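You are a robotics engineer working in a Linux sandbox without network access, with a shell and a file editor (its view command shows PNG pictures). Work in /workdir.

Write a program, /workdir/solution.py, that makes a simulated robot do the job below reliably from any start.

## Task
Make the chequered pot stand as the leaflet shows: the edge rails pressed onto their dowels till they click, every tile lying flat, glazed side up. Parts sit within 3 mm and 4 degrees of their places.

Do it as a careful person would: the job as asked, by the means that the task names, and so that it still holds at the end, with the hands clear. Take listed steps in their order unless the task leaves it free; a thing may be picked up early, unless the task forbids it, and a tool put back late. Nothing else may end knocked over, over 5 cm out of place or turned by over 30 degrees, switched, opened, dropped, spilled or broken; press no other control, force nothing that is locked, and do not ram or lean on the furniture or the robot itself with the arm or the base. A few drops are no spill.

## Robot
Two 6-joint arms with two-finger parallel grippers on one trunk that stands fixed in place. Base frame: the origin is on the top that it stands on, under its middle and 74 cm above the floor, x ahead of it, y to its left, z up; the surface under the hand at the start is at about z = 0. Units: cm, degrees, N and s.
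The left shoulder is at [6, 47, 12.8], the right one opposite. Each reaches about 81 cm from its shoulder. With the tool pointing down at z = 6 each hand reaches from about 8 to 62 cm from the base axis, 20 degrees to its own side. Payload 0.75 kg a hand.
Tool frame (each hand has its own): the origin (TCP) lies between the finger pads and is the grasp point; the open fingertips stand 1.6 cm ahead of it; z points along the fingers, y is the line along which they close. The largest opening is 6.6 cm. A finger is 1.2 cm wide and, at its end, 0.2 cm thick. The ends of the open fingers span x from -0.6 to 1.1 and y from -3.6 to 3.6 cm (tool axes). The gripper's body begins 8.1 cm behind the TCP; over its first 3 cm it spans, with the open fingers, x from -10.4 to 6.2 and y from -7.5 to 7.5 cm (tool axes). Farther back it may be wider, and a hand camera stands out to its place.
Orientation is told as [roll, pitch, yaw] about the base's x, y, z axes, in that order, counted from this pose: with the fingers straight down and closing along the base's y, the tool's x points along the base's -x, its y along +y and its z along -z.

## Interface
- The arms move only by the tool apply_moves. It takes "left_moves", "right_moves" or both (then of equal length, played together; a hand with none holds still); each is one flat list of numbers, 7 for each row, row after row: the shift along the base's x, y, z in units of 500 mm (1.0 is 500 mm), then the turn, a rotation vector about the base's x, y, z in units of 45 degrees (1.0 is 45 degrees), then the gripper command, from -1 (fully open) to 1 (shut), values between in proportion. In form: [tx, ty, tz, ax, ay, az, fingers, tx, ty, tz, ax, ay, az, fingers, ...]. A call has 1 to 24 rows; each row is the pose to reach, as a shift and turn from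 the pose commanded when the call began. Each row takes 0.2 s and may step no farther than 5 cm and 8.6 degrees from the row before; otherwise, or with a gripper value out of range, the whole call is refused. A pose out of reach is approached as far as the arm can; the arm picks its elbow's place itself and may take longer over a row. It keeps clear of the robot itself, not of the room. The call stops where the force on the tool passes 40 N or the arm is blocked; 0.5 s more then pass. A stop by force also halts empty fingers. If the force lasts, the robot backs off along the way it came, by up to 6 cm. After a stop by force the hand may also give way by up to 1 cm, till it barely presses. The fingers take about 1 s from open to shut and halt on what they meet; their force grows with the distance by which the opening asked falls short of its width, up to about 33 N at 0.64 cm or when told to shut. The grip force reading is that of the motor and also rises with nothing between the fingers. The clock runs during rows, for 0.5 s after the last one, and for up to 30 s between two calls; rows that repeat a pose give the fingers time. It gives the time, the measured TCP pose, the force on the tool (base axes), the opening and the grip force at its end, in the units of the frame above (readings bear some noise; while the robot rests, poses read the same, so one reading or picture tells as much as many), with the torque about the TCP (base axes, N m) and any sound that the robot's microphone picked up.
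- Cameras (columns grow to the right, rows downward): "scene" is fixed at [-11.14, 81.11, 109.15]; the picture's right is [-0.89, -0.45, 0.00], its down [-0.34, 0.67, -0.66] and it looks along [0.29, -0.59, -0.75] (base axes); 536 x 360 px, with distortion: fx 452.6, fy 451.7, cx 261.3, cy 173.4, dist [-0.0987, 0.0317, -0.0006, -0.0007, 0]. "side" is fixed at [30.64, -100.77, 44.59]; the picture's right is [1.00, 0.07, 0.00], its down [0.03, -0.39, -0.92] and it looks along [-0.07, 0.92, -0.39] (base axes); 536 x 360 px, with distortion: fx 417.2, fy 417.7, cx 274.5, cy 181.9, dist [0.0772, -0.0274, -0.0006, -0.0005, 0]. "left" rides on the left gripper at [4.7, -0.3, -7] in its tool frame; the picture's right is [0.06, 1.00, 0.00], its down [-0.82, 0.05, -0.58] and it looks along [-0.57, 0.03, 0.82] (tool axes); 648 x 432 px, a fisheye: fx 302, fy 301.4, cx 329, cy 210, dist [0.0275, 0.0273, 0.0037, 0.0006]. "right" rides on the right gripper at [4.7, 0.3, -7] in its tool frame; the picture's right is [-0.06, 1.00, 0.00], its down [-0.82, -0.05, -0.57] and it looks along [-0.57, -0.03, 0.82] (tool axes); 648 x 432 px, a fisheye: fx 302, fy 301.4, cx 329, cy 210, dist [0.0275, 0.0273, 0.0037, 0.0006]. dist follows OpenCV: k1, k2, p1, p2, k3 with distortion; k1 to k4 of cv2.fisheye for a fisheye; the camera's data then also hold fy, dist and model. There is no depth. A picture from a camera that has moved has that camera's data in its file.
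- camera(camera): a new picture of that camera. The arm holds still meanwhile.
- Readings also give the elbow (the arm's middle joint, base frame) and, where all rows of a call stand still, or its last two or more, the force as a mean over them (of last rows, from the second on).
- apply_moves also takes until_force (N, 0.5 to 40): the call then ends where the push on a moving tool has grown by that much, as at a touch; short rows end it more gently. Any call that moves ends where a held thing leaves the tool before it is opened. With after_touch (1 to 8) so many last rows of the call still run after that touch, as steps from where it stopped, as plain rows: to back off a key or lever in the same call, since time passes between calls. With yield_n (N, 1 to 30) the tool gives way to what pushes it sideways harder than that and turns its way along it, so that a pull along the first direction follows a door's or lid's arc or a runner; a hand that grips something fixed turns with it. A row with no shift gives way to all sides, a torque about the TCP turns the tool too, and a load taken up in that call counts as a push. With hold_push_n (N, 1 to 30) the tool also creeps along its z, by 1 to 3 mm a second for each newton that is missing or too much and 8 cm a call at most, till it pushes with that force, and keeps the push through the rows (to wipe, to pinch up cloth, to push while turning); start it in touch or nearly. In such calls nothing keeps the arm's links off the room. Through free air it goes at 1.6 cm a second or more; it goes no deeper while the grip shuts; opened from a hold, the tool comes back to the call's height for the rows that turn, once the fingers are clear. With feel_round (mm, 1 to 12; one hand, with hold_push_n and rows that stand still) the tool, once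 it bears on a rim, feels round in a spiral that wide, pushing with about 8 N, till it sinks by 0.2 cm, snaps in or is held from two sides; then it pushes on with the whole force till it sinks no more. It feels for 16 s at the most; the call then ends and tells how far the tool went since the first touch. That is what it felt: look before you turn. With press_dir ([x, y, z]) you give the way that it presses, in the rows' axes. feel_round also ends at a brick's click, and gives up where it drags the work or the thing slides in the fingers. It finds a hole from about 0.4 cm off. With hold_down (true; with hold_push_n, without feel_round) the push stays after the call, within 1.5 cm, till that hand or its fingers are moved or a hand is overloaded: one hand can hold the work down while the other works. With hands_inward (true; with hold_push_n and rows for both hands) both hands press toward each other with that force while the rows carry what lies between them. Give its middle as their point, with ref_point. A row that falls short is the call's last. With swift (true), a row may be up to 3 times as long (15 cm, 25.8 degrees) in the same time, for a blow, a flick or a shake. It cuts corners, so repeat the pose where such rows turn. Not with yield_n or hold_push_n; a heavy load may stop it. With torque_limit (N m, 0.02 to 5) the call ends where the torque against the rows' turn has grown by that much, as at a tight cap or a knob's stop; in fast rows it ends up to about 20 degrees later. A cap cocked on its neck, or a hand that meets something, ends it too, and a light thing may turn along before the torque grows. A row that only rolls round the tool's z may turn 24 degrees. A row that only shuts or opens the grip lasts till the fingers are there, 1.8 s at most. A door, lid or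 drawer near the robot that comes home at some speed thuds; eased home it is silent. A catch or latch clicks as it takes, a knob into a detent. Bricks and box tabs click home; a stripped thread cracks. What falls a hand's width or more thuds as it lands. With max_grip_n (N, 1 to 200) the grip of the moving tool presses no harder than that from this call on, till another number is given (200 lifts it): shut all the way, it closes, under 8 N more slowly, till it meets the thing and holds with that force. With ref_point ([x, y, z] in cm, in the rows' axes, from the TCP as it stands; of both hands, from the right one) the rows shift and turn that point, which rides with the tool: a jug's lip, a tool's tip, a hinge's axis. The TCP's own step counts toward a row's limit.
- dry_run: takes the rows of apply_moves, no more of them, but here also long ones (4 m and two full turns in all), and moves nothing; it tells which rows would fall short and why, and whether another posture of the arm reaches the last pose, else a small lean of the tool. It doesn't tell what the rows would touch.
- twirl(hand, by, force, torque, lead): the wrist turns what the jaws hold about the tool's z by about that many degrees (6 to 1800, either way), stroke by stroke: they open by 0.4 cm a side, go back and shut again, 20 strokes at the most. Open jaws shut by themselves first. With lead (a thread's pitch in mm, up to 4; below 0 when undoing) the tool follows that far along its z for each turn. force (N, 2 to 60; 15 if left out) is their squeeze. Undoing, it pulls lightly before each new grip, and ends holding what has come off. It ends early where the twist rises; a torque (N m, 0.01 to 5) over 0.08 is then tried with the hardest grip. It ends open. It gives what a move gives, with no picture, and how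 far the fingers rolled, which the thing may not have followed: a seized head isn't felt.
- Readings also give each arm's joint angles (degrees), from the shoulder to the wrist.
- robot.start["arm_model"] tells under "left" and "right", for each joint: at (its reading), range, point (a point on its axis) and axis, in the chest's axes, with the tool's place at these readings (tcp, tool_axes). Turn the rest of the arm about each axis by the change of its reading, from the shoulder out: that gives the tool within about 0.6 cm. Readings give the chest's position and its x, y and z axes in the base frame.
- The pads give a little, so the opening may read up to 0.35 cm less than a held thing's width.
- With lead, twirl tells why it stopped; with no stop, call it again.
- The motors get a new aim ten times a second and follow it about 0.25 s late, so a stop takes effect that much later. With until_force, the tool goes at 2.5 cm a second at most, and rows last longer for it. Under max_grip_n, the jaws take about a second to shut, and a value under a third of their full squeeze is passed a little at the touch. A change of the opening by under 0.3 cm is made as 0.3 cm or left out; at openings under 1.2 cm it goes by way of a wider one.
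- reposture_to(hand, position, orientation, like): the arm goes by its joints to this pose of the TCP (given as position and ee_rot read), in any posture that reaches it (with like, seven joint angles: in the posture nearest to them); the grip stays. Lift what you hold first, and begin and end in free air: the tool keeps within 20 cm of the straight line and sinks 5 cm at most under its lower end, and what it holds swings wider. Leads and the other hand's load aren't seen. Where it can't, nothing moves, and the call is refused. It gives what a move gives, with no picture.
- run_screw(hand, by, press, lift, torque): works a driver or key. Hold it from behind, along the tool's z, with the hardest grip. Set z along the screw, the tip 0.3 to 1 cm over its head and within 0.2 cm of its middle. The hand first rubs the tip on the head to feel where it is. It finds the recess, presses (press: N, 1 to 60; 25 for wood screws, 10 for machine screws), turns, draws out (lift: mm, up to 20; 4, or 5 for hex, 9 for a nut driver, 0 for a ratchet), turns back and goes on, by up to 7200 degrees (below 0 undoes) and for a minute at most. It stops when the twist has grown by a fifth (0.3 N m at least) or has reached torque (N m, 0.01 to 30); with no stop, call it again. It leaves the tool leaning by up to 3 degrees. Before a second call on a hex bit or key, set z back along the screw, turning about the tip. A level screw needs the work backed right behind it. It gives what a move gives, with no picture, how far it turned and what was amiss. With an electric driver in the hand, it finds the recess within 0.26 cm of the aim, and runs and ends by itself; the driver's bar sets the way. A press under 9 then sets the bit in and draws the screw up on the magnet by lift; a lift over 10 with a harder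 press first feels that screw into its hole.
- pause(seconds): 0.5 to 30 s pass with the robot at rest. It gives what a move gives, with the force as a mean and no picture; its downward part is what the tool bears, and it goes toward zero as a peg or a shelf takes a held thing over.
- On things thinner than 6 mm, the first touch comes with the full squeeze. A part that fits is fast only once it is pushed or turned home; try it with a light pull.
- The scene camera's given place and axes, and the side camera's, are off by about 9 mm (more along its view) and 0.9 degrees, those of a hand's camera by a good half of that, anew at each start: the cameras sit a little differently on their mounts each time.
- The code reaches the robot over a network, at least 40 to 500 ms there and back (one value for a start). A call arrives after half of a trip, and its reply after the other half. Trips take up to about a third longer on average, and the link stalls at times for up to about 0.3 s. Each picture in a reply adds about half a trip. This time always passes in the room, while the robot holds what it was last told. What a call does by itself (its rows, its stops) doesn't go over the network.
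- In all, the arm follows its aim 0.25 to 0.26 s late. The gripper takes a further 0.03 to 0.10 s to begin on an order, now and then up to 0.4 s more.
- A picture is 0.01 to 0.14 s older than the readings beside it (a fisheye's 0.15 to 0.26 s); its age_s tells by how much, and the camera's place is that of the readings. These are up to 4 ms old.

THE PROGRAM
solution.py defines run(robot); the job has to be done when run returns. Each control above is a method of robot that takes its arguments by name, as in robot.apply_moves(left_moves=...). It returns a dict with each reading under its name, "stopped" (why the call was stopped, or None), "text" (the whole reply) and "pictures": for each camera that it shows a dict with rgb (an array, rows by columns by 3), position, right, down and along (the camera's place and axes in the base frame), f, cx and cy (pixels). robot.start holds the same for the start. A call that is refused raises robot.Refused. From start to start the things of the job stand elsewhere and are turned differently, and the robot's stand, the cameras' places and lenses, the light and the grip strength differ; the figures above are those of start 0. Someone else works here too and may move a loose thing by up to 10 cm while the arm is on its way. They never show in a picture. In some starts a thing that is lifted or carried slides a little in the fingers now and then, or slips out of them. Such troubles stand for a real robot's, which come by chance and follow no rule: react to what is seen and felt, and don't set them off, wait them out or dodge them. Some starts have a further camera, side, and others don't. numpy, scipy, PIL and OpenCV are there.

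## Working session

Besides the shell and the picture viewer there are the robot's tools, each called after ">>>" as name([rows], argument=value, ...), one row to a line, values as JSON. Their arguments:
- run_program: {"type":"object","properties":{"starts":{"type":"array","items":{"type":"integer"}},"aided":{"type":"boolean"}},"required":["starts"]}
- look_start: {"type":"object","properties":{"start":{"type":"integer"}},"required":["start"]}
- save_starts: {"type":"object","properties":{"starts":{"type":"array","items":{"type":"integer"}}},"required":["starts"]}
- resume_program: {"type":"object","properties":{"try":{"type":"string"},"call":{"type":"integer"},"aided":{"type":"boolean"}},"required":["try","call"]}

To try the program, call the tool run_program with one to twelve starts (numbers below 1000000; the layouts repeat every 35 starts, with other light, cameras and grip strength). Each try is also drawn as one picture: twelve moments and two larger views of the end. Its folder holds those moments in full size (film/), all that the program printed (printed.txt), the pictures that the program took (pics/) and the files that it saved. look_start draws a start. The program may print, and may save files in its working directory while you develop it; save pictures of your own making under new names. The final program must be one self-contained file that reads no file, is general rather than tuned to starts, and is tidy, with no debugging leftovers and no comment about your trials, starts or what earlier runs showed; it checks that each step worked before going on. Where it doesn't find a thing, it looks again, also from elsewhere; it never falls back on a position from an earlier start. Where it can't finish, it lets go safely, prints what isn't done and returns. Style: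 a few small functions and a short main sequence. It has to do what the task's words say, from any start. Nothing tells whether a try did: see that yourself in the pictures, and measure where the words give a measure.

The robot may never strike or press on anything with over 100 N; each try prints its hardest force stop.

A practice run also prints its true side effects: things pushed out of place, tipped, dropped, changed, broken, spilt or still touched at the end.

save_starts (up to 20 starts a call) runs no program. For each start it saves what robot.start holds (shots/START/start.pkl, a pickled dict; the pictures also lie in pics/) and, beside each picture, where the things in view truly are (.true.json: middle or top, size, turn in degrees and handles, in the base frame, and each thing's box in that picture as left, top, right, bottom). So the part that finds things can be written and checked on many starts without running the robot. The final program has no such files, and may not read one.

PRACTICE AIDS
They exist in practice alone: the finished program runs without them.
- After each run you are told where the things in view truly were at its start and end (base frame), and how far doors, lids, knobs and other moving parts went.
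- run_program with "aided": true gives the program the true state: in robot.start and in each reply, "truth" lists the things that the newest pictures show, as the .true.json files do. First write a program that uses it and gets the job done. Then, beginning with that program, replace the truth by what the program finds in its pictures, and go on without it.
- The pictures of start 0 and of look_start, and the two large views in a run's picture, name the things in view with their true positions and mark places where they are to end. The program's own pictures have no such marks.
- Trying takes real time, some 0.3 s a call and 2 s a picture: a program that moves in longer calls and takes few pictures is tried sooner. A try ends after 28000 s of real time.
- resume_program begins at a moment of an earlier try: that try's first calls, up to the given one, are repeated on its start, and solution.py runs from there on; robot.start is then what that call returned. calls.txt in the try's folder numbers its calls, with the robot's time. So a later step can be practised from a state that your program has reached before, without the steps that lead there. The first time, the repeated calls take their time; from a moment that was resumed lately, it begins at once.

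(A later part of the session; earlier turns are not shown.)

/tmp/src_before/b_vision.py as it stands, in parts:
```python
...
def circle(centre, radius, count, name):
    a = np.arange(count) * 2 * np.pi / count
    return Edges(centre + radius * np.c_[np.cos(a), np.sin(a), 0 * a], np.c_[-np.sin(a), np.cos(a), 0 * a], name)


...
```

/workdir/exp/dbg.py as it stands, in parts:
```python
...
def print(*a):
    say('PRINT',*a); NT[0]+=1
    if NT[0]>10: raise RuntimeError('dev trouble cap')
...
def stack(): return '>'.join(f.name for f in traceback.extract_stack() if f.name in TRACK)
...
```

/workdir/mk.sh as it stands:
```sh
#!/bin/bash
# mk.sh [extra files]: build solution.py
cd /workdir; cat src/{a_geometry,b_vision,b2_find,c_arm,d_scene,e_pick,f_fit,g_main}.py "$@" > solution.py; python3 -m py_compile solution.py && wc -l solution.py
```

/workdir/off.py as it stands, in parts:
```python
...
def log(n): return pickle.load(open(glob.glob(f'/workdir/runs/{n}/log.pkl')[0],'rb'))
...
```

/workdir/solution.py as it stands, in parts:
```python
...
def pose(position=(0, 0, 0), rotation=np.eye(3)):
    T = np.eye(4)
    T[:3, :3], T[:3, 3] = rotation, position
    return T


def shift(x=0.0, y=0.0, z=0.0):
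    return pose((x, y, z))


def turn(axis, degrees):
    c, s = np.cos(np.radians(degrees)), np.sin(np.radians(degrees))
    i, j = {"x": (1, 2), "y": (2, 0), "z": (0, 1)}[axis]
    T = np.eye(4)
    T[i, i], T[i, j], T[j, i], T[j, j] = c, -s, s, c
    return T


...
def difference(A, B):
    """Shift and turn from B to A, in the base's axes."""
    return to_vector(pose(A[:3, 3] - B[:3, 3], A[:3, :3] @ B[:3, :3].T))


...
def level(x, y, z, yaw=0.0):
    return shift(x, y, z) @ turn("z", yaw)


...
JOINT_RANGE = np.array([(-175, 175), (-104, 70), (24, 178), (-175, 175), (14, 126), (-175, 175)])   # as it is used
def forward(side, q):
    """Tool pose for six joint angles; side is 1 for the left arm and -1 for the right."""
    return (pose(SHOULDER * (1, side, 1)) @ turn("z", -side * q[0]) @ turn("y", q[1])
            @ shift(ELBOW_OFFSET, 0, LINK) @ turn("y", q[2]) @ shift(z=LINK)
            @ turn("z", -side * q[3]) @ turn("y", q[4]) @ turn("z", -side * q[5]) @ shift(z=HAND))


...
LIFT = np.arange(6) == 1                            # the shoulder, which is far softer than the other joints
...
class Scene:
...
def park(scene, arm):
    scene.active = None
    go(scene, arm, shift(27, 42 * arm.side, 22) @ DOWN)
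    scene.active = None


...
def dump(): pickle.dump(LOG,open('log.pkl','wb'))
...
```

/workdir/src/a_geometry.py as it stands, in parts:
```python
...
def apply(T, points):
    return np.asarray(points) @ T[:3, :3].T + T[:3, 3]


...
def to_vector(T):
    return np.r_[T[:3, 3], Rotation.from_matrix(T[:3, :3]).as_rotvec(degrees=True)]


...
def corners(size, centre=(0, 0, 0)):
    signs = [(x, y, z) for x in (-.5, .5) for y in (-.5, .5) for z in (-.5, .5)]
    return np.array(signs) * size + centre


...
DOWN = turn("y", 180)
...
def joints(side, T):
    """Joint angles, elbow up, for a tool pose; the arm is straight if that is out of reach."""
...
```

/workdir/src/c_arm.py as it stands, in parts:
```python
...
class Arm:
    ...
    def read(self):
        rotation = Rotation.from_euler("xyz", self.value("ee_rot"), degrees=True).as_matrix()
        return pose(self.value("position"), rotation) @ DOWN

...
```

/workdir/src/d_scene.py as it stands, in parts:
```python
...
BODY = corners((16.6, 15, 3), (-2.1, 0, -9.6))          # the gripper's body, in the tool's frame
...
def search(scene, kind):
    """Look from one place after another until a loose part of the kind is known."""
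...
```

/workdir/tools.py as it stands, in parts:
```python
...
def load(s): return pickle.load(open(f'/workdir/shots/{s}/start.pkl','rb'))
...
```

```bash
cd /workdir; for s in 1 5 3; do echo "== $s"; grep '^\[' runs/021_start$s/out.txt | grep -E 'PRINT|JOB|look_round|survey|NUDGED|!!|END|False' | cut -c1-130; done
```

```text
== 1
[42 89.5] survey {'blue': 6, 'green': 6, 'long': 2, 'short': 2}
[42 89.5] JOB left long [47.08 32.45  1.72] tilt 0 -> [-8.9  0. ] lean 10 x 0.6
[71 143.2]    !! snap 
[72 144.7] JOB left long [41.56 32.45  1.87] tilt 0 -> [8.9 0. ] lean 20 x 0.9
[124 231.3]    !! snap 
[125 232.9] JOB right short [ 47.01 -27.28   1.59] tilt 1 -> [  0.  -11.5] lean 10 x 0.6
[156 287.2]    !! snap 
[157 288.9] JOB right short [ 41.47 -27.26   1.71] tilt 0 -> None lean 20 x 0.9
[173 320.3] JOB left short [32.06  6.91  3.85] tilt 0 -> [ 0.  11.5] lean 20 x 0.9
[219 423.3]    !! snap 
[220 424.7] JOB left blue [32.93 32.26  1.53] tilt 3 -> [-5.2  7.8] lean 20 x 0.9
[241 459.6] JOB left blue [10.56 20.44  0.3 ] tilt 4 -> [5.2 7.8] lean 10 x 0.6
[246 468.6] PRINT Setback: the blue tile isn't where it was.
[250 477.9]  look_round left [10. 20. 45.] {'blue': 5, 'green': 6, 'long': 0, 'short': 0}
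[250 477.9] JOB left blue [ 4.35 23.59  0.34] tilt 5 -> [0.  2.6] lean 10 x 0.6
[272 518.2] JOB left blue [32.57 25.18  1.77] tilt 0 -> [5.2 7.8] lean 10 x 0.6
[296 560.5] JOB right blue [ 32.49 -27.87   1.52] tilt 1 -> [-5.2 -2.6] lean 20 x 0.9
[319 604.6] JOB right blue [22.14 -8.02  1.52] tilt 5 -> [ 0.  -7.8] lean 20 x 0.9
[341 640.6] JOB right blue [ 22.13 -27.06   1.34] tilt 0 -> [ 5.2 -2.6] lean 20 x 0.9
[367 691.3] JOB right green [ 16.48 -35.62   0.67] tilt 13 -> [-5.2 -7.8] lean 10 x 0.6
[393 743.6] JOB right green [ 32.49 -19.83   1.68] tilt 5 -> [ 5.2 -7.8] lean 20 x 0.9
[415 782.2] JOB right green [ 43.85 -41.1    1.47] tilt 24 -> [ 0.  -2.6] lean 20 x 0.9
[438 823.6] JOB left green [20.36  7.81  1.72] tilt 1 -> [-5.2  2.6] lean 20 x 0.9
[462 870.1] JOB left green [32.64 41.23  1.62] tilt 3 -> [0.  7.8] lean 20 x 0.9
[483 905.3] JOB left green [22.22 44.84  1.65] tilt 3 -> [5.2 2.6] lean 20 x 0.9
[487 914.5]    !! left hand out of reach, approached as far as the arm can row 6 (row 6: the arm would meet the robot's body; shor
[487 914.5] PRINT Setback: left hand out of reach, approached as far as the arm can.
[491 922.7]  look_round left [23. 44. 45.] {'blue': 0, 'green': 1, 'long': 0, 'short': 0}
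[491 922.7] JOB left green [22.26 44.85  1.56] tilt 3 -> [5.2 2.6] lean 20 x 0.9
[498 937.7]    !! left hand out of reach, approached as far as the arm can row 5 (row 5: the arm would meet the robot's body; shor
[498 937.7] PRINT Setback: left hand out of reach, approached as far as the arm can.
[502 945.9]  look_round left [23. 44. 45.] {'blue': 0, 'green': 1, 'long': 0, 'short': 0}
[502 945.9] JOB left green [22.33 44.91  1.64] tilt 1 -> [5.2 2.6] lean 20 x 0.9
[507 958.1]    !! left hand out of reach, approached as far as the arm can row 8 (row 8: the arm would meet the robot's body; shor
[507 958.1] PRINT Setback: left hand out of reach, approached as far as the arm can.
[511 966.1]  look_round left [23. 44. 45.] {'blue': 0, 'green': 1, 'long': 0, 'short': 0}
[511 966.1] JOB left green [22.25 44.86  1.58] tilt 3 -> [5.2 2.6] lean 20 x 0.9
[518 980.4]    !! left hand out of reach, approached as far as the arm can row 5 (row 5: the arm would meet the robot's body; shor
[518 980.4] PRINT Setback: left hand out of reach, approached as far as the arm can.
[522 988.5]  look_round left [23. 44. 45.] {'blue': 0, 'green': 1, 'long': 0, 'short': 0}
[522 988.5] JOB left green [22.31 44.93  1.66] tilt 2 -> [5.2 2.6] lean 20 x 0.9
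[529 1003.0]    !! left hand out of reach, approached as far as the arm can row 5 (row 5: the arm would meet the robot's body; sho
[529 1003.0] PRINT Setback: left hand out of reach, approached as far as the arm can.
[533 1011.4]  look_round left [23. 44. 45.] {'blue': 0, 'green': 1, 'long': 0, 'short': 0}
[533 1011.4] JOB left green [22.31 44.9   1.66] tilt 1 -> [5.2 2.6] lean 20 x 0.9
[540 1025.6]    !! left hand out of reach, approached as far as the arm can row 5 (row 5: the arm would meet the robot's body; sho
[540 1025.6] PRINT Setback: left hand out of reach, approached as far as the arm can.
[544 1033.8]  look_round left [23. 44. 45.] {'blue': 0, 'green': 1, 'long': 0, 'short': 0}
[544 1033.8] JOB left green [22.31 44.9   1.64] tilt 4 -> [5.2 2.6] lean 20 x 0.9
[549 1045.9]    !! left hand out of reach, approached as far as the arm can row 7 (row 7: the arm would meet the robot's body; sho
[549 1045.9] PRINT Setback: left hand out of reach, approached as far as the arm can.
[553 1054.1]  look_round left [23. 44. 45.] {'blue': 0, 'green': 1, 'long': 0, 'short': 0}
[553 1054.1] JOB left green [22.27 44.87  1.61] tilt 2 -> [5.2 2.6] lean 20 x 0.9
[560 1068.5]    !! left hand out of reach, approached as far as the arm can row 5 (row 5: the arm would meet the robot's body; sho
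[560 1068.5] PRINT Setback: left hand out of reach, approached as far as the arm can.
[560 1068.5] PRINT Giving up: the work doesn't get on.
[562 1074.9] PRINT Not done: 1 x green tile not fitted.
[562 1074.9] END cpu 24
== 5
[42 94.6] survey {'blue': 6, 'green': 6, 'long': 2, 'short': 2}
[42 94.6] JOB left long [46.92 23.08  1.53] tilt 0 -> [-8.9  0. ] lean 20 x 0.9
[74 165.8]    !! snap 
[75 167.4] JOB left long [41.39 23.04  1.78] tilt 1 -> [8.9 0. ] lean 28 x 6.1
[116 259.6]    !! snap 
[118 262.6] JOB right short [ 46.97 -36.9    1.72] tilt 0 -> [  0.  -11.5] lean 20 x 0.9
[158 345.9]    !! snap 
[159 347.7] JOB right short [ 41.44 -36.84   1.85] tilt 0 -> [ 0.  11.5] lean 28 x 3.1
[192 408.1]    !! snap 
[193 409.8] JOB right blue [ 10.47 -25.57   1.08] tilt 11 -> [-5.2 -2.6] lean 20 x 0.9
[222 470.9] JOB right blue [ 21.45 -25.5    1.72] tilt 2 -> [ 0.  -7.8] lean 20 x 0.9
[245 513.6] JOB right blue [ 35.55 -38.34   1.54] tilt 10 -> [ 5.2 -2.6] lean 0 x 0.3
[267 555.1] JOB left blue [30.99 13.63  1.63] tilt 3 -> [-5.2  7.8] lean 10 x 0.6
[299 613.2]   NUDGED
[301 614.4] JOB left blue [35.54 29.42  1.46] tilt 1 -> [5.2 7.8] lean 20 x 0.9
[304 622.8] PRINT Setback: the blue tile isn't where it was.
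[308 634.0]  look_round left [35. 29. 45.] {'blue': 1, 'green': 6, 'long': 0, 'short': 0}
[308 634.0] JOB left blue [18.47 29.78  1.69] tilt 20 -> [5.2 7.8] lean 20 x 0.9
[336 691.3]  look_round left [38  2 90] {'blue': 1, 'green': 6, 'long': 0, 'short': 0}
[336 691.3] JOB left blue [32.87 21.95  1.61] tilt 3 -> [0.  2.6] lean 20 x 0.9
[361 745.5] JOB right green [21.68 -0.55  1.74] tilt 2 -> [ 5.2 -7.8] lean 10 x 0.6
[385 795.5] JOB right green [ 34.13 -49.65   1.91] tilt 3 -> [-5.2 -7.8] lean 20 x 0.9
[421 868.7]   NUDGED
[423 870.1] JOB right green [ 33.7  -27.17   1.8 ] tilt 1 -> [ 0.  -2.6] lean 10 x 0.6
[444 906.2] JOB right green [ 22.14 -42.09   1.87] tilt 2 -> [5.2 2.6] lean 20 x 0.9
[447 913.6]    !! right hand out of reach, approached as far as the arm can row 7 (row 7: the arm would meet the robot's body; sho
[447 913.6] PRINT Setback: right hand out of reach, approached as far as the arm can.
[451 923.1]  look_round right [ 22. -41.  45.] {'blue': 0, 'green': 3, 'long': 0, 'short': 0}
[451 923.1] JOB right green [ 22.08 -42.09   1.88] tilt 1 -> [5.2 2.6] lean 20 x 0.9
[455 934.1]    !! right hand out of reach, approached as far as the arm can row 6 (row 6: the arm would meet the robot's body; sho
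[455 934.1] PRINT Setback: right hand out of reach, approached as far as the arm can.
[459 943.8]  look_round right [ 22. -41.  45.] {'blue': 0, 'green': 3, 'long': 0, 'short': 0}
[459 943.8] JOB right green [ 22.07 -42.08   1.86] tilt 1 -> [5.2 2.6] lean 20 x 0.9
[463 954.7]    !! right hand out of reach, approached as far as the arm can row 6 (row 6: the arm would meet the robot's body; sho
[463 954.7] PRINT Setback: right hand out of reach, approached as far as the arm can.
[467 964.2]  look_round right [ 22. -41.  45.] {'blue': 0, 'green': 3, 'long': 0, 'short': 0}
[467 964.2] JOB right green [ 22.09 -42.1    1.87] tilt 1 -> [5.2 2.6] lean 20 x 0.9
[471 975.2]    !! right hand out of reach, approached as far as the arm can row 7 (row 7: the arm would meet the robot's body; sho
[471 975.2] PRINT Setback: right hand out of reach, approached as far as the arm can.
[475 984.8]  look_round right [ 22. -41.  45.] {'blue': 0, 'green': 3, 'long': 0, 'short': 0}
[475 984.8] JOB right green [ 22.07 -42.1    1.86] tilt 1 -> [5.2 2.6] lean 20 x 0.9
[479 995.9]    !! right hand out of reach, approached as far as the arm can row 7 (row 7: the arm would meet the robot's body; sho
[479 995.9] PRINT Setback: right hand out of reach, approached as far as the arm can.
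[483 1005.4]  look_round right [ 22. -41.  45.] {'blue': 0, 'green': 3, 'long': 0, 'short': 0}
[483 1005.4] JOB right green [ 22.07 -42.08   1.85] tilt 1 -> [5.2 2.6] lean 20 x 0.9
[487 1016.4]    !! right hand out of reach, approached as far as the arm can row 6 (row 6: the arm would meet the robot's body; sh
[487 1016.4] PRINT Setback: right hand out of reach, approached as far as the arm can.
[491 1025.9]  look_round right [ 22. -41.  45.] {'blue': 0, 'green': 3, 'long': 0, 'short': 0}
[491 1025.9] JOB right green [ 22.07 -42.08   1.84] tilt 1 -> [5.2 2.6] lean 20 x 0.9
[495 1036.8]    !! right hand out of reach, approached as far as the arm can row 6 (row 6: the arm would meet the robot's body; sh
[495 1036.8] PRINT Setback: right hand out of reach, approached as far as the arm can.
[499 1046.3]  look_round right [ 22. -41.  45.] {'blue': 0, 'green': 3, 'long': 0, 'short': 0}
[499 1046.3] JOB right green [ 22.08 -42.1    1.88] tilt 0 -> [5.2 2.6] lean 20 x 0.9
[503 1057.4]    !! right hand out of reach, approached as far as the arm can row 7 (row 7: the arm would meet the robot's body; sh
[503 1057.4] PRINT Setback: right hand out of reach, approached as far as the arm can.
[503 1057.4] PRINT Giving up: the work doesn't get on.
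[506 1066.1] PRINT Not done: 3 x green tile not fitted.
[506 1066.1] END cpu 23
== 3
[42 89.2] survey {'blue': 6, 'green': 6, 'long': 2, 'short': 2}
[42 89.2] JOB left long [46.94 22.8   1.8 ] tilt 0 -> [-8.9  0. ] lean 10 x 0.6
[93 177.8]    !! snap 
[94 179.3] JOB left long [41.46 22.78  1.83] tilt 1 -> [8.9 0. ] lean 28 x 3.6
[141 268.8]    !! snap 
[142 270.5] JOB right short [ 47.03 -37.     1.59] tilt 1 -> [  0.  -11.5] lean 20 x 0.9
[183 343.7]    !! snap 
[184 345.4] JOB right short [ 41.47 -36.9    1.83] tilt 0 -> [ 0.  11.5] lean 28 x 3.1
[218 413.3]    !! snap 
[219 414.8] JOB right blue [ 33.68 -42.69   1.58] tilt 10 -> [ 0.  -7.8] lean 20 x 0.9
[240 451.6] JOB right blue [ 23.62 -46.95   1.57] tilt 4 -> [-5.2 -2.6] lean 20 x 0.9
[271 504.9]   NUDGED
[282 520.1]   NUDGED
[284 521.3] JOB right blue [11.48  1.33  0.77] tilt 3 -> [ 5.2 -2.6] lean 20 x 0.9
[312 577.2] JOB left blue [20.13 22.89  1.37] tilt 11 -> [-5.2  7.8] lean 10 x 0.6
[350 648.3]   NUDGED
[352 649.6] JOB left blue [36.   16.3   1.55] tilt 2 -> [5.2 7.8] lean 20 x 0.9
[363 673.0]    !! None stopped in row 8 (left hand): the held thing left the tool; the commanded pose is now the measured one
[363 673.0] PRINT Setback: stopped in row 8 (left hand): the held thing left the tool; the commanded pose is now the measured one.
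[369 688.8]  look_round left [40.  8. 45.] {'blue': 2, 'green': 6, 'long': 0, 'short': 0}
[369 688.8] JOB left blue [32.45 23.55  1.73] tilt 1 -> [0.  2.6] lean 20 x 0.9
[407 760.8]   NUDGED
[418 775.8]   NUDGED
[430 793.5]   NUDGED
[432 794.8] JOB left blue [38.23 12.3   1.79] tilt 1 -> [5.2 7.8] lean 20 x 0.9
[458 843.2] JOB left green [32.45 31.58  1.64] tilt 1 -> [0.  7.8] lean 20 x 0.9
[483 891.6] JOB left green [11.95 10.06  0.59] tilt 4 -> [-5.2  2.6] lean 20 x 0.9
[505 929.9] JOB left green [19.83 34.57  1.57] tilt 3 -> [5.2 2.6] lean 20 x 0.9
[528 974.1] JOB right green [ 32.46 -29.42   1.7 ] tilt 2 -> [-5.2 -7.8] lean 20 x 0.9
[556 1030.7] JOB right green [ 34.37 -50.57   1.19] tilt 10 -> [ 5.2 -7.8] lean 10 x 0.6
[578 1070.0] JOB right green [ 20.86 -28.8    1.79] tilt 2 -> [ 0.  -2.6] lean 20 x 0.9
[631 1160.0] PRINT All rails have clicked and all tiles lie flat.
[631 1160.0] END cpu 24
```

```bash
cd /workdir; python3 - <<'E'
exec(open('/workdir/off.py').read())
for run in ('021_start1','021_start5','020_start0','020_start2','020_start4'):
  L=log(run); n=0
  for i,e in enumerate(L):
    if e['tag']=='play' and any('reach' in k for k in e['reply']):
        n+=1
        if n>2: continue
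        s=1 if e['n']=='left' else -1
        print(run,e['call'],e['where'],[v for k,v in e['reply'].items() if 'reach' in k], to_vector(e['read']@DOWN), joints(s,e['read']), e['reply'][e['n']+'_joint angles'])
        print('   body',apply(e['read'],BODY).round(1).tolist(),'cam',apply(e['read'],(4.7,0,-7)))
E
grep -n "dry_run" -r exp/*.py | head
```

```text
021_start1 487 pick_up ["row 6 (row 6: the arm would meet the robot's body; short by 0.4 cm and 1.0 degrees)"] [ 22.31  44.28   5.31  13.66  12.63 -87.84] [ 27.77 -21.45 149.43 -17.3   60.78 -51.11] [27.8, -21.3, 0.0, 149.3, -17.3, 60.8, -51.1]
   body [[15.0, 30.9, 12.8], [15.0, 31.8, 9.9], [30.0, 31.3, 13.0], [30.0, 32.2, 10.2], [14.6, 46.8, 17.6], [14.6, 47.7, 14.7], [29.6, 47.2, 17.8], [29.6, 48.0, 15.0]] cam [22.13 46.75 13.37]
021_start1 498 pick_up>settle ["row 5 (row 5: the arm would meet the robot's body; short by 0.7 cm and 1.0 degrees)"] [ 22.7   44.22   4.33  15.58  13.5  -86.65] [ 29.26 -18.2  149.75 -19.65  58.56 -46.43] [29.3, -18.0, 0.0, 149.7, -19.7, 58.5, -46.4]
   body [[15.5, 30.5, 11.3], [15.6, 31.5, 8.5], [30.5, 31.1, 11.8], [30.5, 32.1, 8.9], [14.7, 46.2, 16.6], [14.8, 47.2, 13.8], [29.7, 46.8, 17.0], [29.8, 47.8, 14.2]] cam [22.37 46.43 12.46]
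021_start5 447 pick_up ["row 7 (row 7: the arm would meet the robot's body; short by 0.5 cm and 1.0 degrees)"] [ 22.24 -41.33   6.97 -22.92   7.72 124.92] [ 42.19 -30.08 152.21 -22.99  59.14 -72.08] [42.2, -30.0, 0.0, 152.1, -23.1, 59.1, -72.0]
   body [[19.9, -26.2, 14.3], [20.6, -27.0, 11.5], [7.9, -35.2, 13.6], [8.6, -35.9, 10.8], [29.0, -38.9, 19.8], [29.8, -39.6, 17.0], [17.1, -47.9, 19.1], [17.8, -48.6, 16.3]] cam [ 23.19 -43.25  15.13]
021_start5 455 pick_up ["row 6 (row 6: the arm would meet the robot's body; short by 0.4 cm and 1.0 degrees)"] [ 22.21 -41.26   6.8  -22.11   9.09 125.31] [ 42.17 -28.76 151.71 -22.62  59.5  -72.58] [42.3, -28.7, 0.0, 151.7, -22.7, 59.5, -72.5]
   body [[19.9, -26.1, 14.0], [20.6, -26.8, 11.2], [8.0, -35.1, 13.6], [8.6, -35.9, 10.8], [29.3, -38.7, 19.5], [29.9, -39.4, 16.7], [17.3, -47.7, 19.1], [17.9, -48.5, 16.3]] cam [ 23.33 -43.08  14.96]
020_start4 341 pick_up ["row 23 (row 23: the arm would meet the robot's body; short by 0.6 cm and 0.0 degrees)"] [ 20.98 -40.69   8.12 -14.05  -0.98 114.62] [ 36.01 -36.65 151.81 -12.31  60.25 -73.38] [36.1, -36.6, 0.0, 151.8, -12.4, 60.2, -73.3]
   body [[21.4, -27.0, 18.2], [22.0, -27.3, 15.2], [8.0, -33.5, 16.4], [8.6, -33.8, 13.4], [28.2, -41.9, 20.9], [28.8, -42.2, 18.0], [14.8, -48.4, 19.1], [15.3, -48.7, 16.2]] cam [ 21.64 -44.22  15.75]
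```

View /workdir/runs/021_start5/film.png

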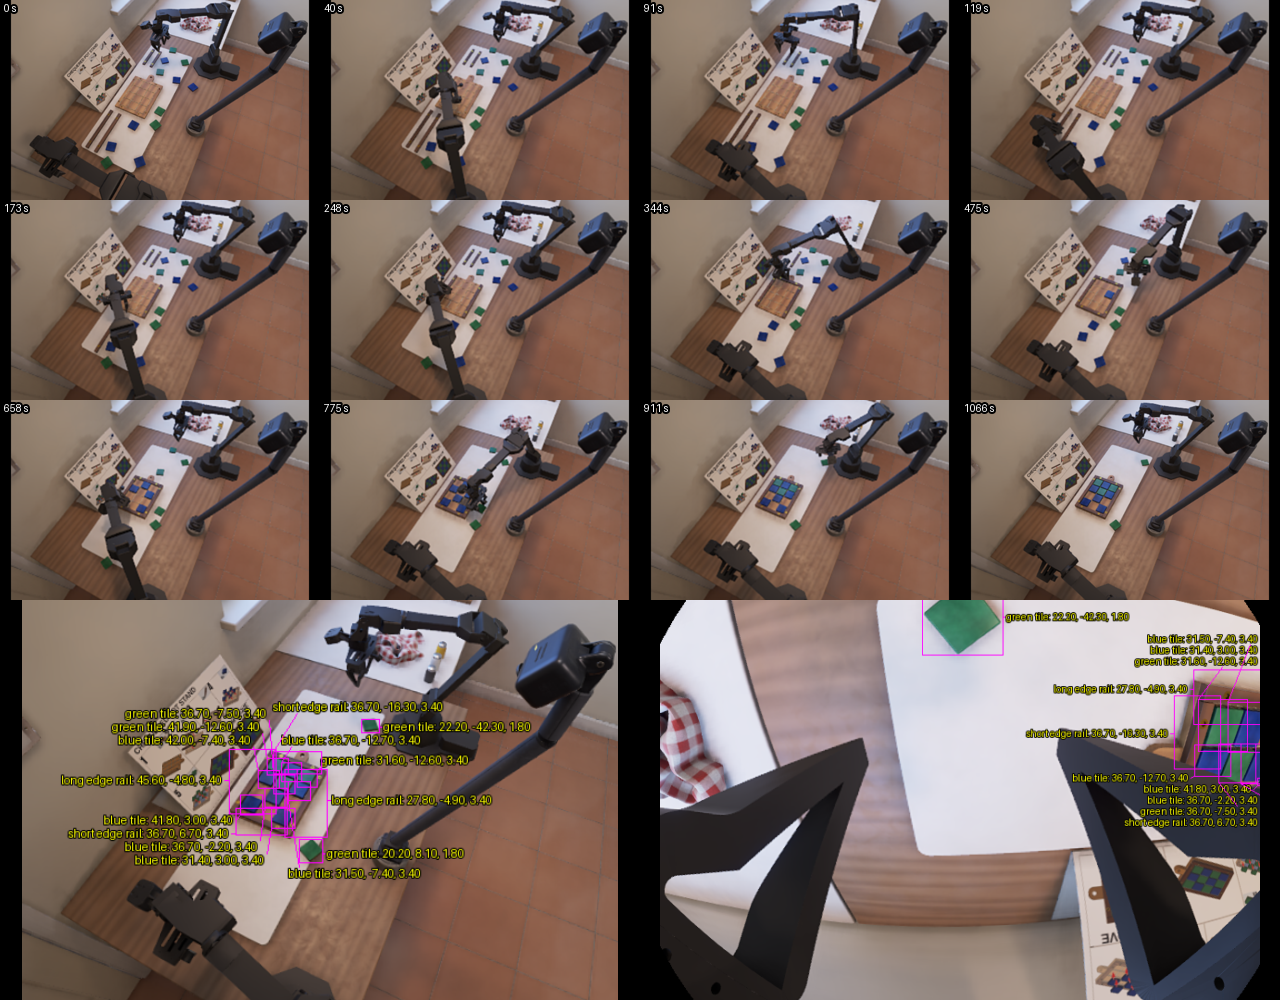

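```bash
cd /workdir; cp solution.py exp/sol021.py; cat > exp/e9.py <<'E'

import pickle
def run(robot):
    scene=Scene(robot)
    for arm in scene.arms: park(scene,arm)
    rng=np.random.default_rng(0); out=[]
    while len(out)<700:
        arm=scene.arms[len(out)%2]; s=arm.side
        if len(out)%7<5:
            r=rng.uniform(11,23); a=np.radians(rng.uniform(-105,25)); x,y=6+r*np.cos(a),s*(47+r*np.sin(a))
        else:
            x,y=rng.uniform(0,16),s*rng.uniform(-6,18)
        T=level(x,y,2,rng.uniform(0,360))@DOWN@turn('y',rng.choice([0,10,20,28]))
        if rng.random()<.3: T=pose(T[:3,3],(turn('z',(w:=rng.uniform(0,360)))@turn('x',20)@turn('z',-w)@T)[:3,:3])
        tools=[shift(z=h)@T for h in np.linspace(14,0,15)]
        qs=np.array([joints(s,t) for t in tools])
        if np.minimum(qs-JOINT_RANGE[:,0],JOINT_RANGE[:,1]-qs).min()<3 or abs(qs[:,5]).max()>130: continue
        q0=joints(s,arm.aim)
        lead=[forward(s,q0+(qs[0]-q0)*t-LIFT*25*np.sin(np.pi*t)) for t in np.linspace(0,1,7)[1:-1]]
        rows=[np.r_[difference(t,arm.aim)/(50,50,50,45,45,45),-1] for t in lead+tools]
        try: R=robot.dry_run(**{arm.name+'_moves':np.ravel(rows).tolist()})
        except robot.Refused as e: R={'text':'REFUSED '+str(e)}
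        out.append((s,T,R['text']))
    pickle.dump(out,open('dry.pkl','wb'))
E
./mk.sh exp/e9.py
```

```text
1429 solution.py
```

>>> run_program(starts=[3], aided=true)

```text
start 3: the program ran to its end; ended at 117 s after 702 calls; force stops 0; side effects: none; picture: runs/022_start3/film.png
truly, at the start (base frame, cm): blue tile middle [20.5, 23.0, 1.8], turned 122.0 degrees; green tile middle [32.5, 31.5, 1.8], turned -86.0 degrees; blue tile middle [11.7, 1.0, 0.6], turned 115.0 degrees; green tile middle [20.9, -28.9, 1.8], turned -78.0 degrees; blue tile middle [32.5, 23.5, 1.8], turned -87.0 degrees; green tile middle [34.5, -49.8, 1.8], turned -132.0 degrees; blue tile middle [33.7, -42.3, 1.8], turned 83.0 degrees; green tile middle [12.2, 9.8, 0.6], turned 165.0 degrees; blue tile middle [36.1, 16.4, 1.8], turned -86.0 degrees; green tile middle [32.5, -29.5, 1.8], turned -92.0 degrees; blue tile middle [23.7, -46.8, 1.8], turned -31.0 degrees; green tile middle [19.9, 34.4, 1.8], turned -89.0 degrees; long edge rail middle [41.5, 22.8, 1.8], turned -90.0 degrees; long edge rail middle [47.0, 22.8, 1.8], turned -90.0 degrees; short edge rail middle [41.5, -37.0, 1.8], turned 0.0 degrees; short edge rail middle [47.0, -37.0, 1.8], turned 0.0 degrees
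truly, at the end (base frame, cm): blue tile middle [20.5, 23.0, 1.8], turned 122.0 degrees; green tile middle [32.5, 31.5, 1.8], turned -86.0 degrees; blue tile middle [11.7, 1.0, 0.6], turned 115.0 degrees; green tile middle [20.9, -28.9, 1.8], turned -78.0 degrees; blue tile middle [32.5, 23.5, 1.8], turned -87.0 degrees; green tile middle [34.5, -49.8, 1.8], turned -132.0 degrees; blue tile middle [33.7, -42.3, 1.8], turned 83.0 degrees; green tile middle [12.2, 9.8, 0.6], turned 165.0 degrees; blue tile middle [36.1, 16.4, 1.8], turned -86.0 degrees; green tile middle [32.5, -29.5, 1.8], turned -92.0 degrees; blue tile middle [23.7, -46.8, 1.8], turned -31.0 degrees; green tile middle [19.9, 34.4, 1.8], turned -89.0 degrees; long edge rail middle [41.5, 22.8, 1.8], turned -90.0 degrees; long edge rail middle [47.0, 22.8, 1.8], turned -90.0 degrees; short edge rail middle [41.5, -37.0, 1.8], turned 0.0 degrees; short edge rail middle [47.0, -37.0, 1.8], turned 0.0 degrees
```

```bash
cd /workdir; python3 - <<'E'
import pickle,re,collections
D=pickle.load(open('runs/022_start3/dry.pkl','rb'))
c=collections.Counter(re.sub(r'[\d.\-]+','#',t)[:260] for s,T,t in D)
for k,v in c.most_common(8): print(v,repr(k))
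print([t for s,T,t in D if 'body' in t][0][:900])
E
```

```text
329 'every row is in reach'
58 "right hand would fall short: row #, #, #, #, #, #, #, # (row #: the arm would meet the robot's body; short by # cm and # degrees; no clear posture reaches the last pose from here)"
45 "left hand would fall short: row #, #, #, #, #, #, #, # (row #: the arm would meet the robot's body; short by # cm and # degrees; no clear posture reaches the last pose from here)"
20 "left hand would fall short: row #, #, #, #, #, #, # (row #: the arm would meet the robot's body; short by # cm and # degrees; no clear posture reaches the last pose from here)"
17 'right hand would fall short: row #, #, #, #, #, #, #, #, #, #, #, #, #, #, # (row #: joint # at its end (# is at the shoulder); short by # cm and # degrees; another posture of the arm reaches the last pose)'
12 "right hand would fall short: row #, #, #, #, #, #, #, #, #, #, #, #, #, #, # (row #: the arm would meet the robot's body; short by # cm and # degrees; no clear posture reaches the last pose from here)"
12 "left hand would fall short: row #, #, #, #, #, # (row #: the arm would meet the robot's body; short by # cm and # degrees; no clear posture reaches the last pose from here; it does with the tool turned by [#, #, #] degrees about the base axes)"
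10 "right hand would fall short: row #, #, #, #, #, #, # (row #: the arm would meet the robot's body; short by # cm and # degrees; no clear posture reaches the last pose from here)"
left hand would fall short: row 13, 14, 15, 16, 17, 18, 19, 20 (row 13: the arm would meet the robot's body; short by 1.0 cm and 0.0 degrees; no clear posture reaches the last pose from here)
```

```bash
cd /workdir; cat > /tmp/e.py <<'E'
exec(open('/workdir/off.py').read())
import re,collections
D=pickle.load(open('runs/022_start3/dry.pkl','rb'))
S=[]  # (side,T,fail)
why=collections.Counter()
for s,T,t in D:
    tools=[shift(z=h)@T for h in np.linspace(14,0,15)]
    if t.startswith('every'): S+=[(s,x,0) for x in tools[::2]]; continue
    m=re.search(r'short: row ([\d, ]+) \(row (\d+): ([^;]*);',t)
    if not m: why[t[:50]]+=1; continue
    rows=[int(a) for a in m.group(1).split(',')]; why[re.sub(r'\d','#',m.group(3)),rows[0]<=5]+=1
    if 'body' not in m.group(3) or rows[0]<=5: continue
    k=rows[0]-6
    S+=[(s,x,0) for x in tools[:k]]+[(s,tools[k],1)]
print(why,len(S))
pickle.dump(S,open('/tmp/S.pkl','wb'))
F=[(s,T) for s,T,f in S if f]
import matplotlib; matplotlib.use('Agg'); import matplotlib.pyplot as P
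fig,ax=P.subplots(1,3,figsize=(16,6))
for s,T,t in D:
    ax[0].plot(T[0,3],s*T[1,3],'.',c='g' if t.startswith('every') else 'r' if 'body' in t else 'k')
ax[0].axis('equal')
for s,T,f in S:
    if s*T[1,3]>20:
        r=np.hypot(T[0,3]-6,s*T[1,3]-47); q=joints(s,T)
        ax[1].plot(r,T[2,3],'.',c='r' if f else 'g',ms=5 if f else 1); ax[2].plot(q[2],q[4],'.',c='r' if f else 'g',ms=5 if f else 1)
fig.savefig('v/a.png',dpi=75)
E
python3 /tmp/e.py
```

```text
Counter({("the arm would meet the robot's body", False): 305, ('joint # at its end (# is at the shoulder)', False): 54, ('joint # at its end (# is at the shoulder)', True): 12}) 5247Traceback (most recent call last):
  File "/tmp/e.py", line 18, in <module>
    import matplotlib; matplotlib.use('Agg'); import matplotlib.pyplot as P
    ^^^^^^^^^^^^^^^^^
ModuleNotFoundError: No module named 'matplotlib'
```

```bash
cd /workdir; cat > /tmp/e2.py <<'E'
exec(open('/workdir/off.py').read())
D=pickle.load(open('runs/022_start3/dry.pkl','rb')); S=pickle.load(open('/tmp/S.pkl','rb'))
im=np.full((600,1400,3),255,np.uint8)
for s,T,t in D:
    cv2.circle(im,(int(50+T[0,3]*9),int(550-s*T[1,3]*9)),3,(0,160,0) if t.startswith('every') else (0,0,255) if 'body' in t else (0,0,0),-1)
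for s,T,f in S:
    if s*T[1,3]>20:
        r=np.hypot(T[0,3]-6,s*T[1,3]-47); q=joints(s,T)
        cv2.circle(im,(int(400+(r-10)*30),int(550-T[2,3]*30)),3 if f else 1,(0,0,255) if f else (0,160,0),-1)
        cv2.circle(im,(int(900+(q[2]-130)*10),int(580-q[4]*5)),3 if f else 1,(0,0,255) if f else (0,160,0),-1)
cv2.imwrite('v/a.png',im)
import re
n=0
for s,T,t in D:
    m=re.search(r'\(row (\d+): (joint \d)',t)
    if m and int(m.group(1))>5 and n<14:
        n+=1; k=int(m.group(1))-6; print(s,m.group(2),k,joints(s,shift(z=14-k)@T))
E
python3 /tmp/e2.py; python3 - <<'E'
import pickle
s=pickle.load(open('/workdir/shots/0/start.pkl','rb')); print([j['range'] for j in s['arm_model']['left']['joints']] if 'joints' in s['arm_model']['left'] else s['arm_model']['left'])
E
```

```text
1 joint 6 0 [  95.23   -7.25  116.03  -27.22   57.48 -112.7 ]
1 joint 6 0 [  88.6     3.93  102.85  -27.88   62.09 -107.49]
-1 joint 6 0 [  92.77  -17.05  122.01   -7.42   64.16 -104.95]
-1 joint 6 0 [  84.43   24.69   68.28    0.     87.03 -123.08]
1 joint 6 0 [  84.99   25.62   67.37   -9.75   84.66 -103.22]
-1 joint 6 0 [  84.12  -10.39  115.25   -9.64   71.27 -111.3 ]
1 joint 6 0 [  89.27  -44.91  143.77  -27.86   74.51 -100.39]
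-1 joint 6 0 [  91.2    10.74   93.73  -28.06   66.34 -104.05]
-1 joint 6 0 [  95.41   26.05   70.65  -25.2    96.18 -109.56]
-1 joint 6 0 [100.01 -49.56 143.44 -19.89  88.42 -82.98]
-1 joint 6 0 [  87.81   18.09   79.1    -9.88   80.7  -101.45]
-1 joint 6 0 [111.37 -42.74 139.71 -12.53  73.44 -81.64]
1 joint 6 0 [ 87.63  16.72  81.15 -10.09  81.6  -92.32]
-1 joint 6 0 [ 99.94 -14.44 121.01 -20.62  69.03 -99.21]
{'at': [54.76, 33.47, 0.0, 40.9, -0.01, 106.38, 54.81], 'range': [[-175.0, 175.0], [-104.0, 70.0], [0.0, 0.0], [2.0, 178.0], [-175.0, 175.0], [-105.0, 126.0], [-175.0, 175.0]], 'point': [[6.0, 47.0, -4.8], [6.0, 47.0, 0.0], [6.0, 47.0, 0.0], [18.41, 29.43, 21.74], [29.52, 13.7, 27.13], [35.08, 5.83, 29.83], [35.0, 5.94, 19.35]], 'axis': [[0.0, 0.0, -1.0], [0.8168, 0.577, 0.0], [0.0, 0.0, 0.0], [0.8168, 0.577, 0.0], [-0.5556, 0.7866, -0.2694], [0.8168, 0.577, 0.0001], [0.0075, -0.0107, 0.9999]], 'slides': [False, False, False, False, False, False, False], 'tcp': [34.94, 6.05, 9.85], 'tool_axes': [[-1.0, -0.0016, 0.0067], [-0.0015, 0.9999, 0.0107], [-0.0067, 0.0107, -0.9999]]}
```

View /workdir/v/a.png

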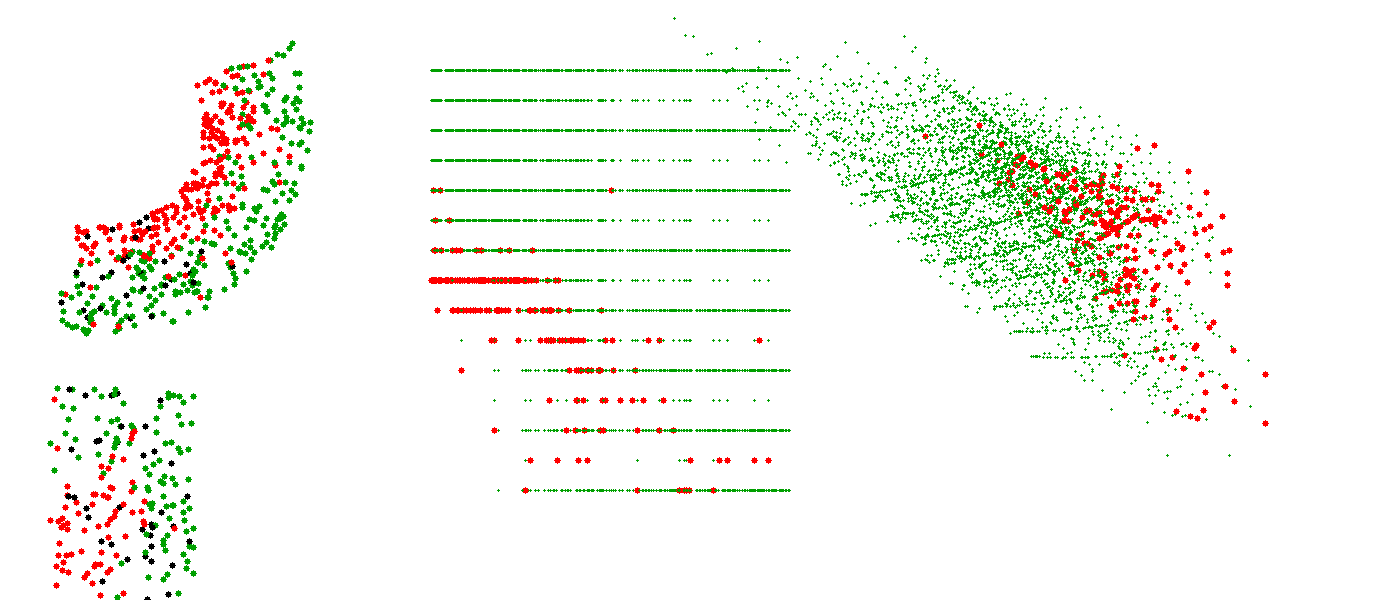

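```bash
cd /workdir; cat > /tmp/e3.py <<'E'
exec(open('/workdir/off.py').read())
from scipy.optimize import minimize, differential_evolution
S=pickle.load(open('/tmp/S.pkl','rb'))
A=[(s,T,f) for s,T,f in S if s*T[1,3]>20]
Ts=np.array([T for s,T,f in A]); sd=np.array([s for s,T,f in A]); F=np.array([f for s,T,f in A])
def pts(P):
    p=np.einsum('nij,kj->nki',Ts[:,:3,:3],P)+Ts[:,None,:3,3]; p[...,1]*=sd[:,None]; return p-(6,47,0)
def sdf(p,a,b,H,c):
    d=np.stack([abs(p[...,0])-a+c,abs(p[...,1])-b+c],-1)
    r=np.linalg.norm(np.maximum(d,0),axis=-1)+np.minimum(d.max(-1),0)-c
    d=np.stack([r,p[...,2]-H],-1)
    return np.linalg.norm(np.maximum(d,0),axis=-1)+np.minimum(d.max(-1),0)
def clear(x):
    a,b,H,c,m,y1,y2,z2,x1=x
    P=[(xx,s*y1,1.6) for s in (1,-1) for xx in (-x1,x1)]+[(xx,s*y2,z2) for s in(1,-1) for xx in (-2,2)]+[(0,0,1.6)]
    return sdf(pts(np.vstack([P,BODY])),a,b,H,c).min(1)-m
def loss(x):
    c=clear(x); return np.logaddexp(0,np.where(F==1,c,-c)/.3)@np.where(F==1,5,1)
r=differential_evolution(loss,[(6,15),(6,15),(1,10),(0,12),(0,5),(0,5),(3,9),(-8,-2),(0,3)],maxiter=40,popsize=10,seed=1,polish=True)
print(r.x,r.fun); c=clear(r.x)
print('fail clear',np.percentile(c[F==1],(0,5,50,90,97,100)),'free',np.percentile(c[F==0],(0,.5,2,5)))
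p=pts(np.zeros((1,3)))[:,0]
for i in np.where((F==1)&(c>.5))[0]: print(p[i],round(c[i],1),to_vector(Ts[i]@DOWN)[3:],sd[i],joints(sd[i],Ts[i]))
E
time python3 /tmp/e3.py
```

```text
[ 9.8   9.3   6.1   8.18  1.98  3.91  5.77 -2.    1.07] 988.8086110617573
fail clear [-3.81 -1.67 -0.71  0.04  1.    2.44] free [-3.81 -1.81 -0.48  0.05]
[11.1 -0.6 12. ] 2.0 [-33.61  12.82 134.82] -1 [ 59.13 -56.3  155.46 -27.49  86.96 -76.13]
[  4.37 -14.26   8.  ] 1.1 [ 19.75  23.15 -79.23] -1 [ 40.45 -53.95 162.71  27.88  58.97 109.41]
[ 6.96 -8.99 12.  ] 2.0 [-42.83   1.13 171.79] -1 [104.3  -50.76 153.79 -26.68  86.4  -68.73]
[  2.31 -14.34   8.  ] 0.8 [-17.28  24.32  69.32] 1 [ 45.38 -53.95 162.71  28.7   61.31 104.38]
[18.25  7.35  3.  ] 0.9 [-23.8   -2.04  63.83] -1 [ -5.14 -26.21 160.39 -30.59  33.96 -46.02]
[ 9.17 -6.4  11.  ] 1.1 [-29.41   2.77 166.79] -1 [ 72.32 -56.15 155.16 -20.22  79.17 -93.39]
[16.58 -3.94 12.  ] 1.3 [-52.02  31.85 151.62] 1 [-38.95 -54.27 161.02  45.63  70.66 108.36]
[11.64  0.05 11.  ] 1.0 [  36.24    9.98 -145.35] -1 [-53.63 -62.29 158.8   28.18  81.64  91.85]
[ 14.13 -15.06   3.  ] 2.4 [ 29.93  35.32 -42.7 ] -1 [  6.76  -1.05 150.38  49.26  61.29  15.31]
[18.65 -0.18  4.  ] 0.5 [-41.1   16.28  77.28] -1 [ 40.97  -8.7  152.5  -43.13  62.2  -10.29]
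[20.66 -3.32  3.  ] 1.8 [-34.73   2.27  90.21] 1 [-17.5  -20.96 160.59  50.51  37.43  34.89]
real	1m6.686s
user	1m4.985s
sys	0m4.291s
```

```bash
cd /workdir; cat > /tmp/e4.py <<'E'
exec(open('/workdir/off.py').read())
from scipy.optimize import differential_evolution
S=pickle.load(open('/tmp/S.pkl','rb'))
GR=np.vstack([corners((2,7.8,0),(0,0,1.6))[::2],corners((4,11.6,0),(0,0,-2))[::2],BODY])
def cyl(p,cx,R,H):
    d=np.stack([np.hypot(p[...,0]-cx,p[...,1])-R,p[...,2]-H],-1)
    return np.linalg.norm(np.maximum(d,0),axis=-1)+np.minimum(d.max(-1),0)
for mid in (1,0):
    A=[(s,T,f) for s,T,f in S if (s*T[1,3]>20)!=mid]
    Ts=np.array([T for s,T,f in A]); sd=np.array([s for s,T,f in A]); F=np.array([f for s,T,f in A])
    p=np.einsum('nij,kj->nki',Ts[:,:3,:3],GR)+Ts[:,None,:3,3]
    if not mid: p[...,1]*=sd[:,None]; p-=(6,47,0)
    def clear(x): return np.minimum(cyl(p,x[0],x[1],x[2]),cyl(p,x[0],x[3],99)).min(1)-x[4]
    def loss(x):
        c=clear(x); return np.logaddexp(0,np.where(F==1,c,-c)/.3)@np.where(F==1,5,1)
    r=differential_evolution(loss,[(-4,4),(0,15),(0,10),(-3,8),(0,4)],maxiter=30,popsize=10,seed=1)
    c=clear(r.x); print(mid,len(F),F.sum(),r.x,r.fun)
    print('fail clear',np.percentile(c[F==1],(0,5,50,90,97,100)),'free',np.percentile(c[F==0],(0,.5,2,5)))
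    if mid:
        for i in np.where((F==1)&(c>.7))[0]: print(Ts[i,:3,3],round(c[i],1),to_vector(Ts[i]@DOWN)[3:],sd[i],apply(Ts[i],[(4.7,0,-7),(0,0,-20)]).ravel())
E
time python3 /tmp/e4.py; cat exp/plancheck.py
```

```text
1 1184 70 [-1.61  4.5   2.11  0.42  2.76] 1587.1466114965465
fail clear [-2.25 -1.98 -0.15  3.05  4.09  4.35] free [-3.69 -2.24 -2.06 -1.59]
[ 8.41 -1.45 11.  ] 3.8 [  0.   -0.  174.9] -1 [13.09 -1.86 18.    8.41 -1.45 31.  ]
[ 5.06  6.19 16.  ] 4.1 [  35.48   10.84 -142.31] 1 [ 5.77  6.68 24.39 -2.73  0.95 33.66]
[ 7.17 -3.76 16.  ] 0.9 [-42.17  13.59 103.73] -1 [ 5.51 -3.96 24.27 -0.15  6.21 31.72]
[9.1  6.45 4.  ] 2.6 [  -0.     -0.   -139.28] 1 [12.66  9.51 11.    9.1   6.45 24.  ]
[  0.47 -16.77   6.  ] 0.7 [-28.03   8.33  73.09] -1 [ -2.06 -17.91  13.96  -2.77  -8.21  23.78]
[ 2.    2.95 15.  ] 1.5 [  11.03    5.57 -126.04] 1 [ 4.03  5.7  22.71 -0.06  0.15 34.7 ]
[ 5.64 -1.58  9.  ] 1.7 [-3.98 27.81 15.95] 1 [ 4.81 -1.82 17.39 14.65  1.06 26.66]
[ 4.74  5.06 16.  ] 2.5 [  23.51   32.49 -162.69] 1 [ 7.55  2.98 23.67  0.19 -2.99 33.74]
[ 1.46 -2.71 14.  ] 1.2 [  2.9    9.72 -33.14] -1 [-1.4  -0.84 21.71  4.36 -4.61 33.7 ]
[10.14  4.32 16.  ] 3.1 [  28.79    3.63 -163.28] 1 [12.1   4.82 24.19  3.52  2.62 34.79]
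[ 9.01 12.44 13.  ] 3.8 [  36.36   -6.67 -115.76] 1 [ 7.46 15.15 20.83 -0.61  8.93 30.18]
[10.43  3.17  4.  ] 4.1 [  -0.     -0.   -167.45] 1 [15.02  4.19 11.   10.43  3.17 24.  ]
[ 9.44 13.2   9.  ] 4.3 [  31.19   15.15 -125.11] 1 [ 9.98 13.88 17.39  3.64  5.82 26.66]
[10.52  5.43 16.  ] 1.3 [  29.42    2.77 -166.83] 1 [12.51  5.8  24.19  3.8   4.15 34.79]
[ 5.67 -9.3   6.  ] 2.1 [  0.    -0.   116.65] -1 [  7.78 -13.5   13.     5.67  -9.3   26.  ]
[ 6.46  9.03 16.  ] 3.8 [  22.47   10.72 -127.41] 1 [ 7.73 10.6  24.19  2.15  3.71 34.79]
[ 1.97  2.29 16.  ] 1.8 [  54.39   14.13 -153.29] 1 [ 1.34  1.51 24.37 -9.78 -2.81 31.36]
[ 1.73  4.74 16.  ] 3.0 [  11.18    5.43 -127.83] 1 [ 3.84  7.42 23.71 -0.42  2.01 35.7 ]
[  0.83 -11.31  15.  ] 1.0 [  0.    -0.   119.01] -1 [  3.11 -15.42  22.     0.83 -11.31  35.  ]
[ 0.01 -3.26 16.  ] 1.5 [-10.42   6.08 119.08] -1 [ 1.68 -6.23 23.71 -1.7  -0.23 35.7 ]
0 4063 235 [ 0.2   9.79  6.05 -1.28  2.02] 1003.4849557474183
fail clear [-3.8  -1.63 -0.68  0.06  0.96  2.52] free [-3.8  -1.8  -0.45  0.07]
exec(open('/workdir/off.py').read())
import time
# offline plan check over all layouts, with routes
L=log('019_start0'); st=[e for e in L if e['tag']=='step'][0]['scene']
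worst=[]
_route=route
def check(sc,arm,a,b,tag):
    a,b=(shift(z=max(CARRY-T[2,3],0))@T for T in (a,b))
    ts=route(sc,arm,a,b,3); m=np.array([margins(sc,arm,T)[1:] for T in ts])
    q=np.array([arm.joints_for(T) for T in ts])
    worst.append((m[:,0].min(),m[:,1].min(),len(ts),abs(np.diff(q,axis=0)).max(),tag))
t0=time.time(); relays=0
for s in range(35):
    sc=scene_of(st); sc.begun=False; tr=truth(s); sc.fitted=[]; sc.loose=[]; sc.active=None
    for a in sc.arms: a.error=a.error*0; a.held=None
    for t in tr:
        k=t['name'].split()[0]
        if k in SIZE: sc.loose.append(Part(k,level(*t['centre'],t['yaw']+(90 if k=='short' else 0))))
    yb=round([p for p in sc.loose if p.kind=='long'][0].pose[1,3]-27.8); sc.board=level(37,yb,2.8); sc.leaflet=shift(52.2,yb-2)
    at={a:shift(27,42*a.side,22)@DOWN for a in sc.arms}
    while sc.open_places():
        pl=sc.open_places(); pl=[p for p in pl if p.kind==pl[0].kind]
        arm,part,hold,place=choose(sc,pl)
        if sc.active not in (None,arm): o=sc.active; check(sc,o,at[o],shift(27,42*o.side,22)@DOWN,(s,'park')); at[o]=shift(27,42*o.side,22)@DOWN
        sc.active=arm; spin=0
        g=sc.board@(place.pose if place else level(0,0,1,90)); spin=arm.joints_for(g@best_drop(sc,arm,part.kind,g,hold)[1]@hold)[5]
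        c,T=best_pick(sc,arm,part,hold,spin); P=shift(z=6)@T@hold
        check(sc,arm,at[arm],P,(s,'to',part.kind,round(c,1))); sc.loose.remove(part); arm.held=Part(part.kind,inv(hold)); arm.angles=lambda q=arm.joints_for(P):q
        if place: g=sc.board@place.pose; c,Q=best_drop(sc,arm,part.kind,g,hold); D=g@Q@hold; sc.fitted.append(place)
        else: spot=free_spot(sc,arm,sc.arms[arm is sc.arms[0]]); D=spot@hold; sc.loose.append(Part(part.kind,spot)); relays+=1; c=0
        check(sc,arm,P,shift(z=4.5)@D,(s,'carry',part.kind,round(c,1),round(arm.joints_for(D)[5]-arm.joints_for(P)[5]))); arm.held=None; at[arm]=shift(z=4)@D
print(time.time()-t0,relays,len(worst))
for key in (0,1): 
    for w in sorted(worst,key=lambda w:w[key])[:6]: print(np.round(w[:4],1),w[4])
for w in sorted(worst,key=lambda w:-w[3])[:3]: print(np.round(w[:4],1),w[4])
print(sorted([w[4][3] for w in worst if len(w[4])>3])[-10:]); print(sorted([abs(w[4][4]) for w in worst if len(w[4])>4 and w[4][2] in('long','short')])[-10:])
print([w[4] for w in worst if len(w[4])>4 and abs(w[4][4])>120][:12])
real	0m14.356s
user	0m14.412s
sys	0m1.492s
```

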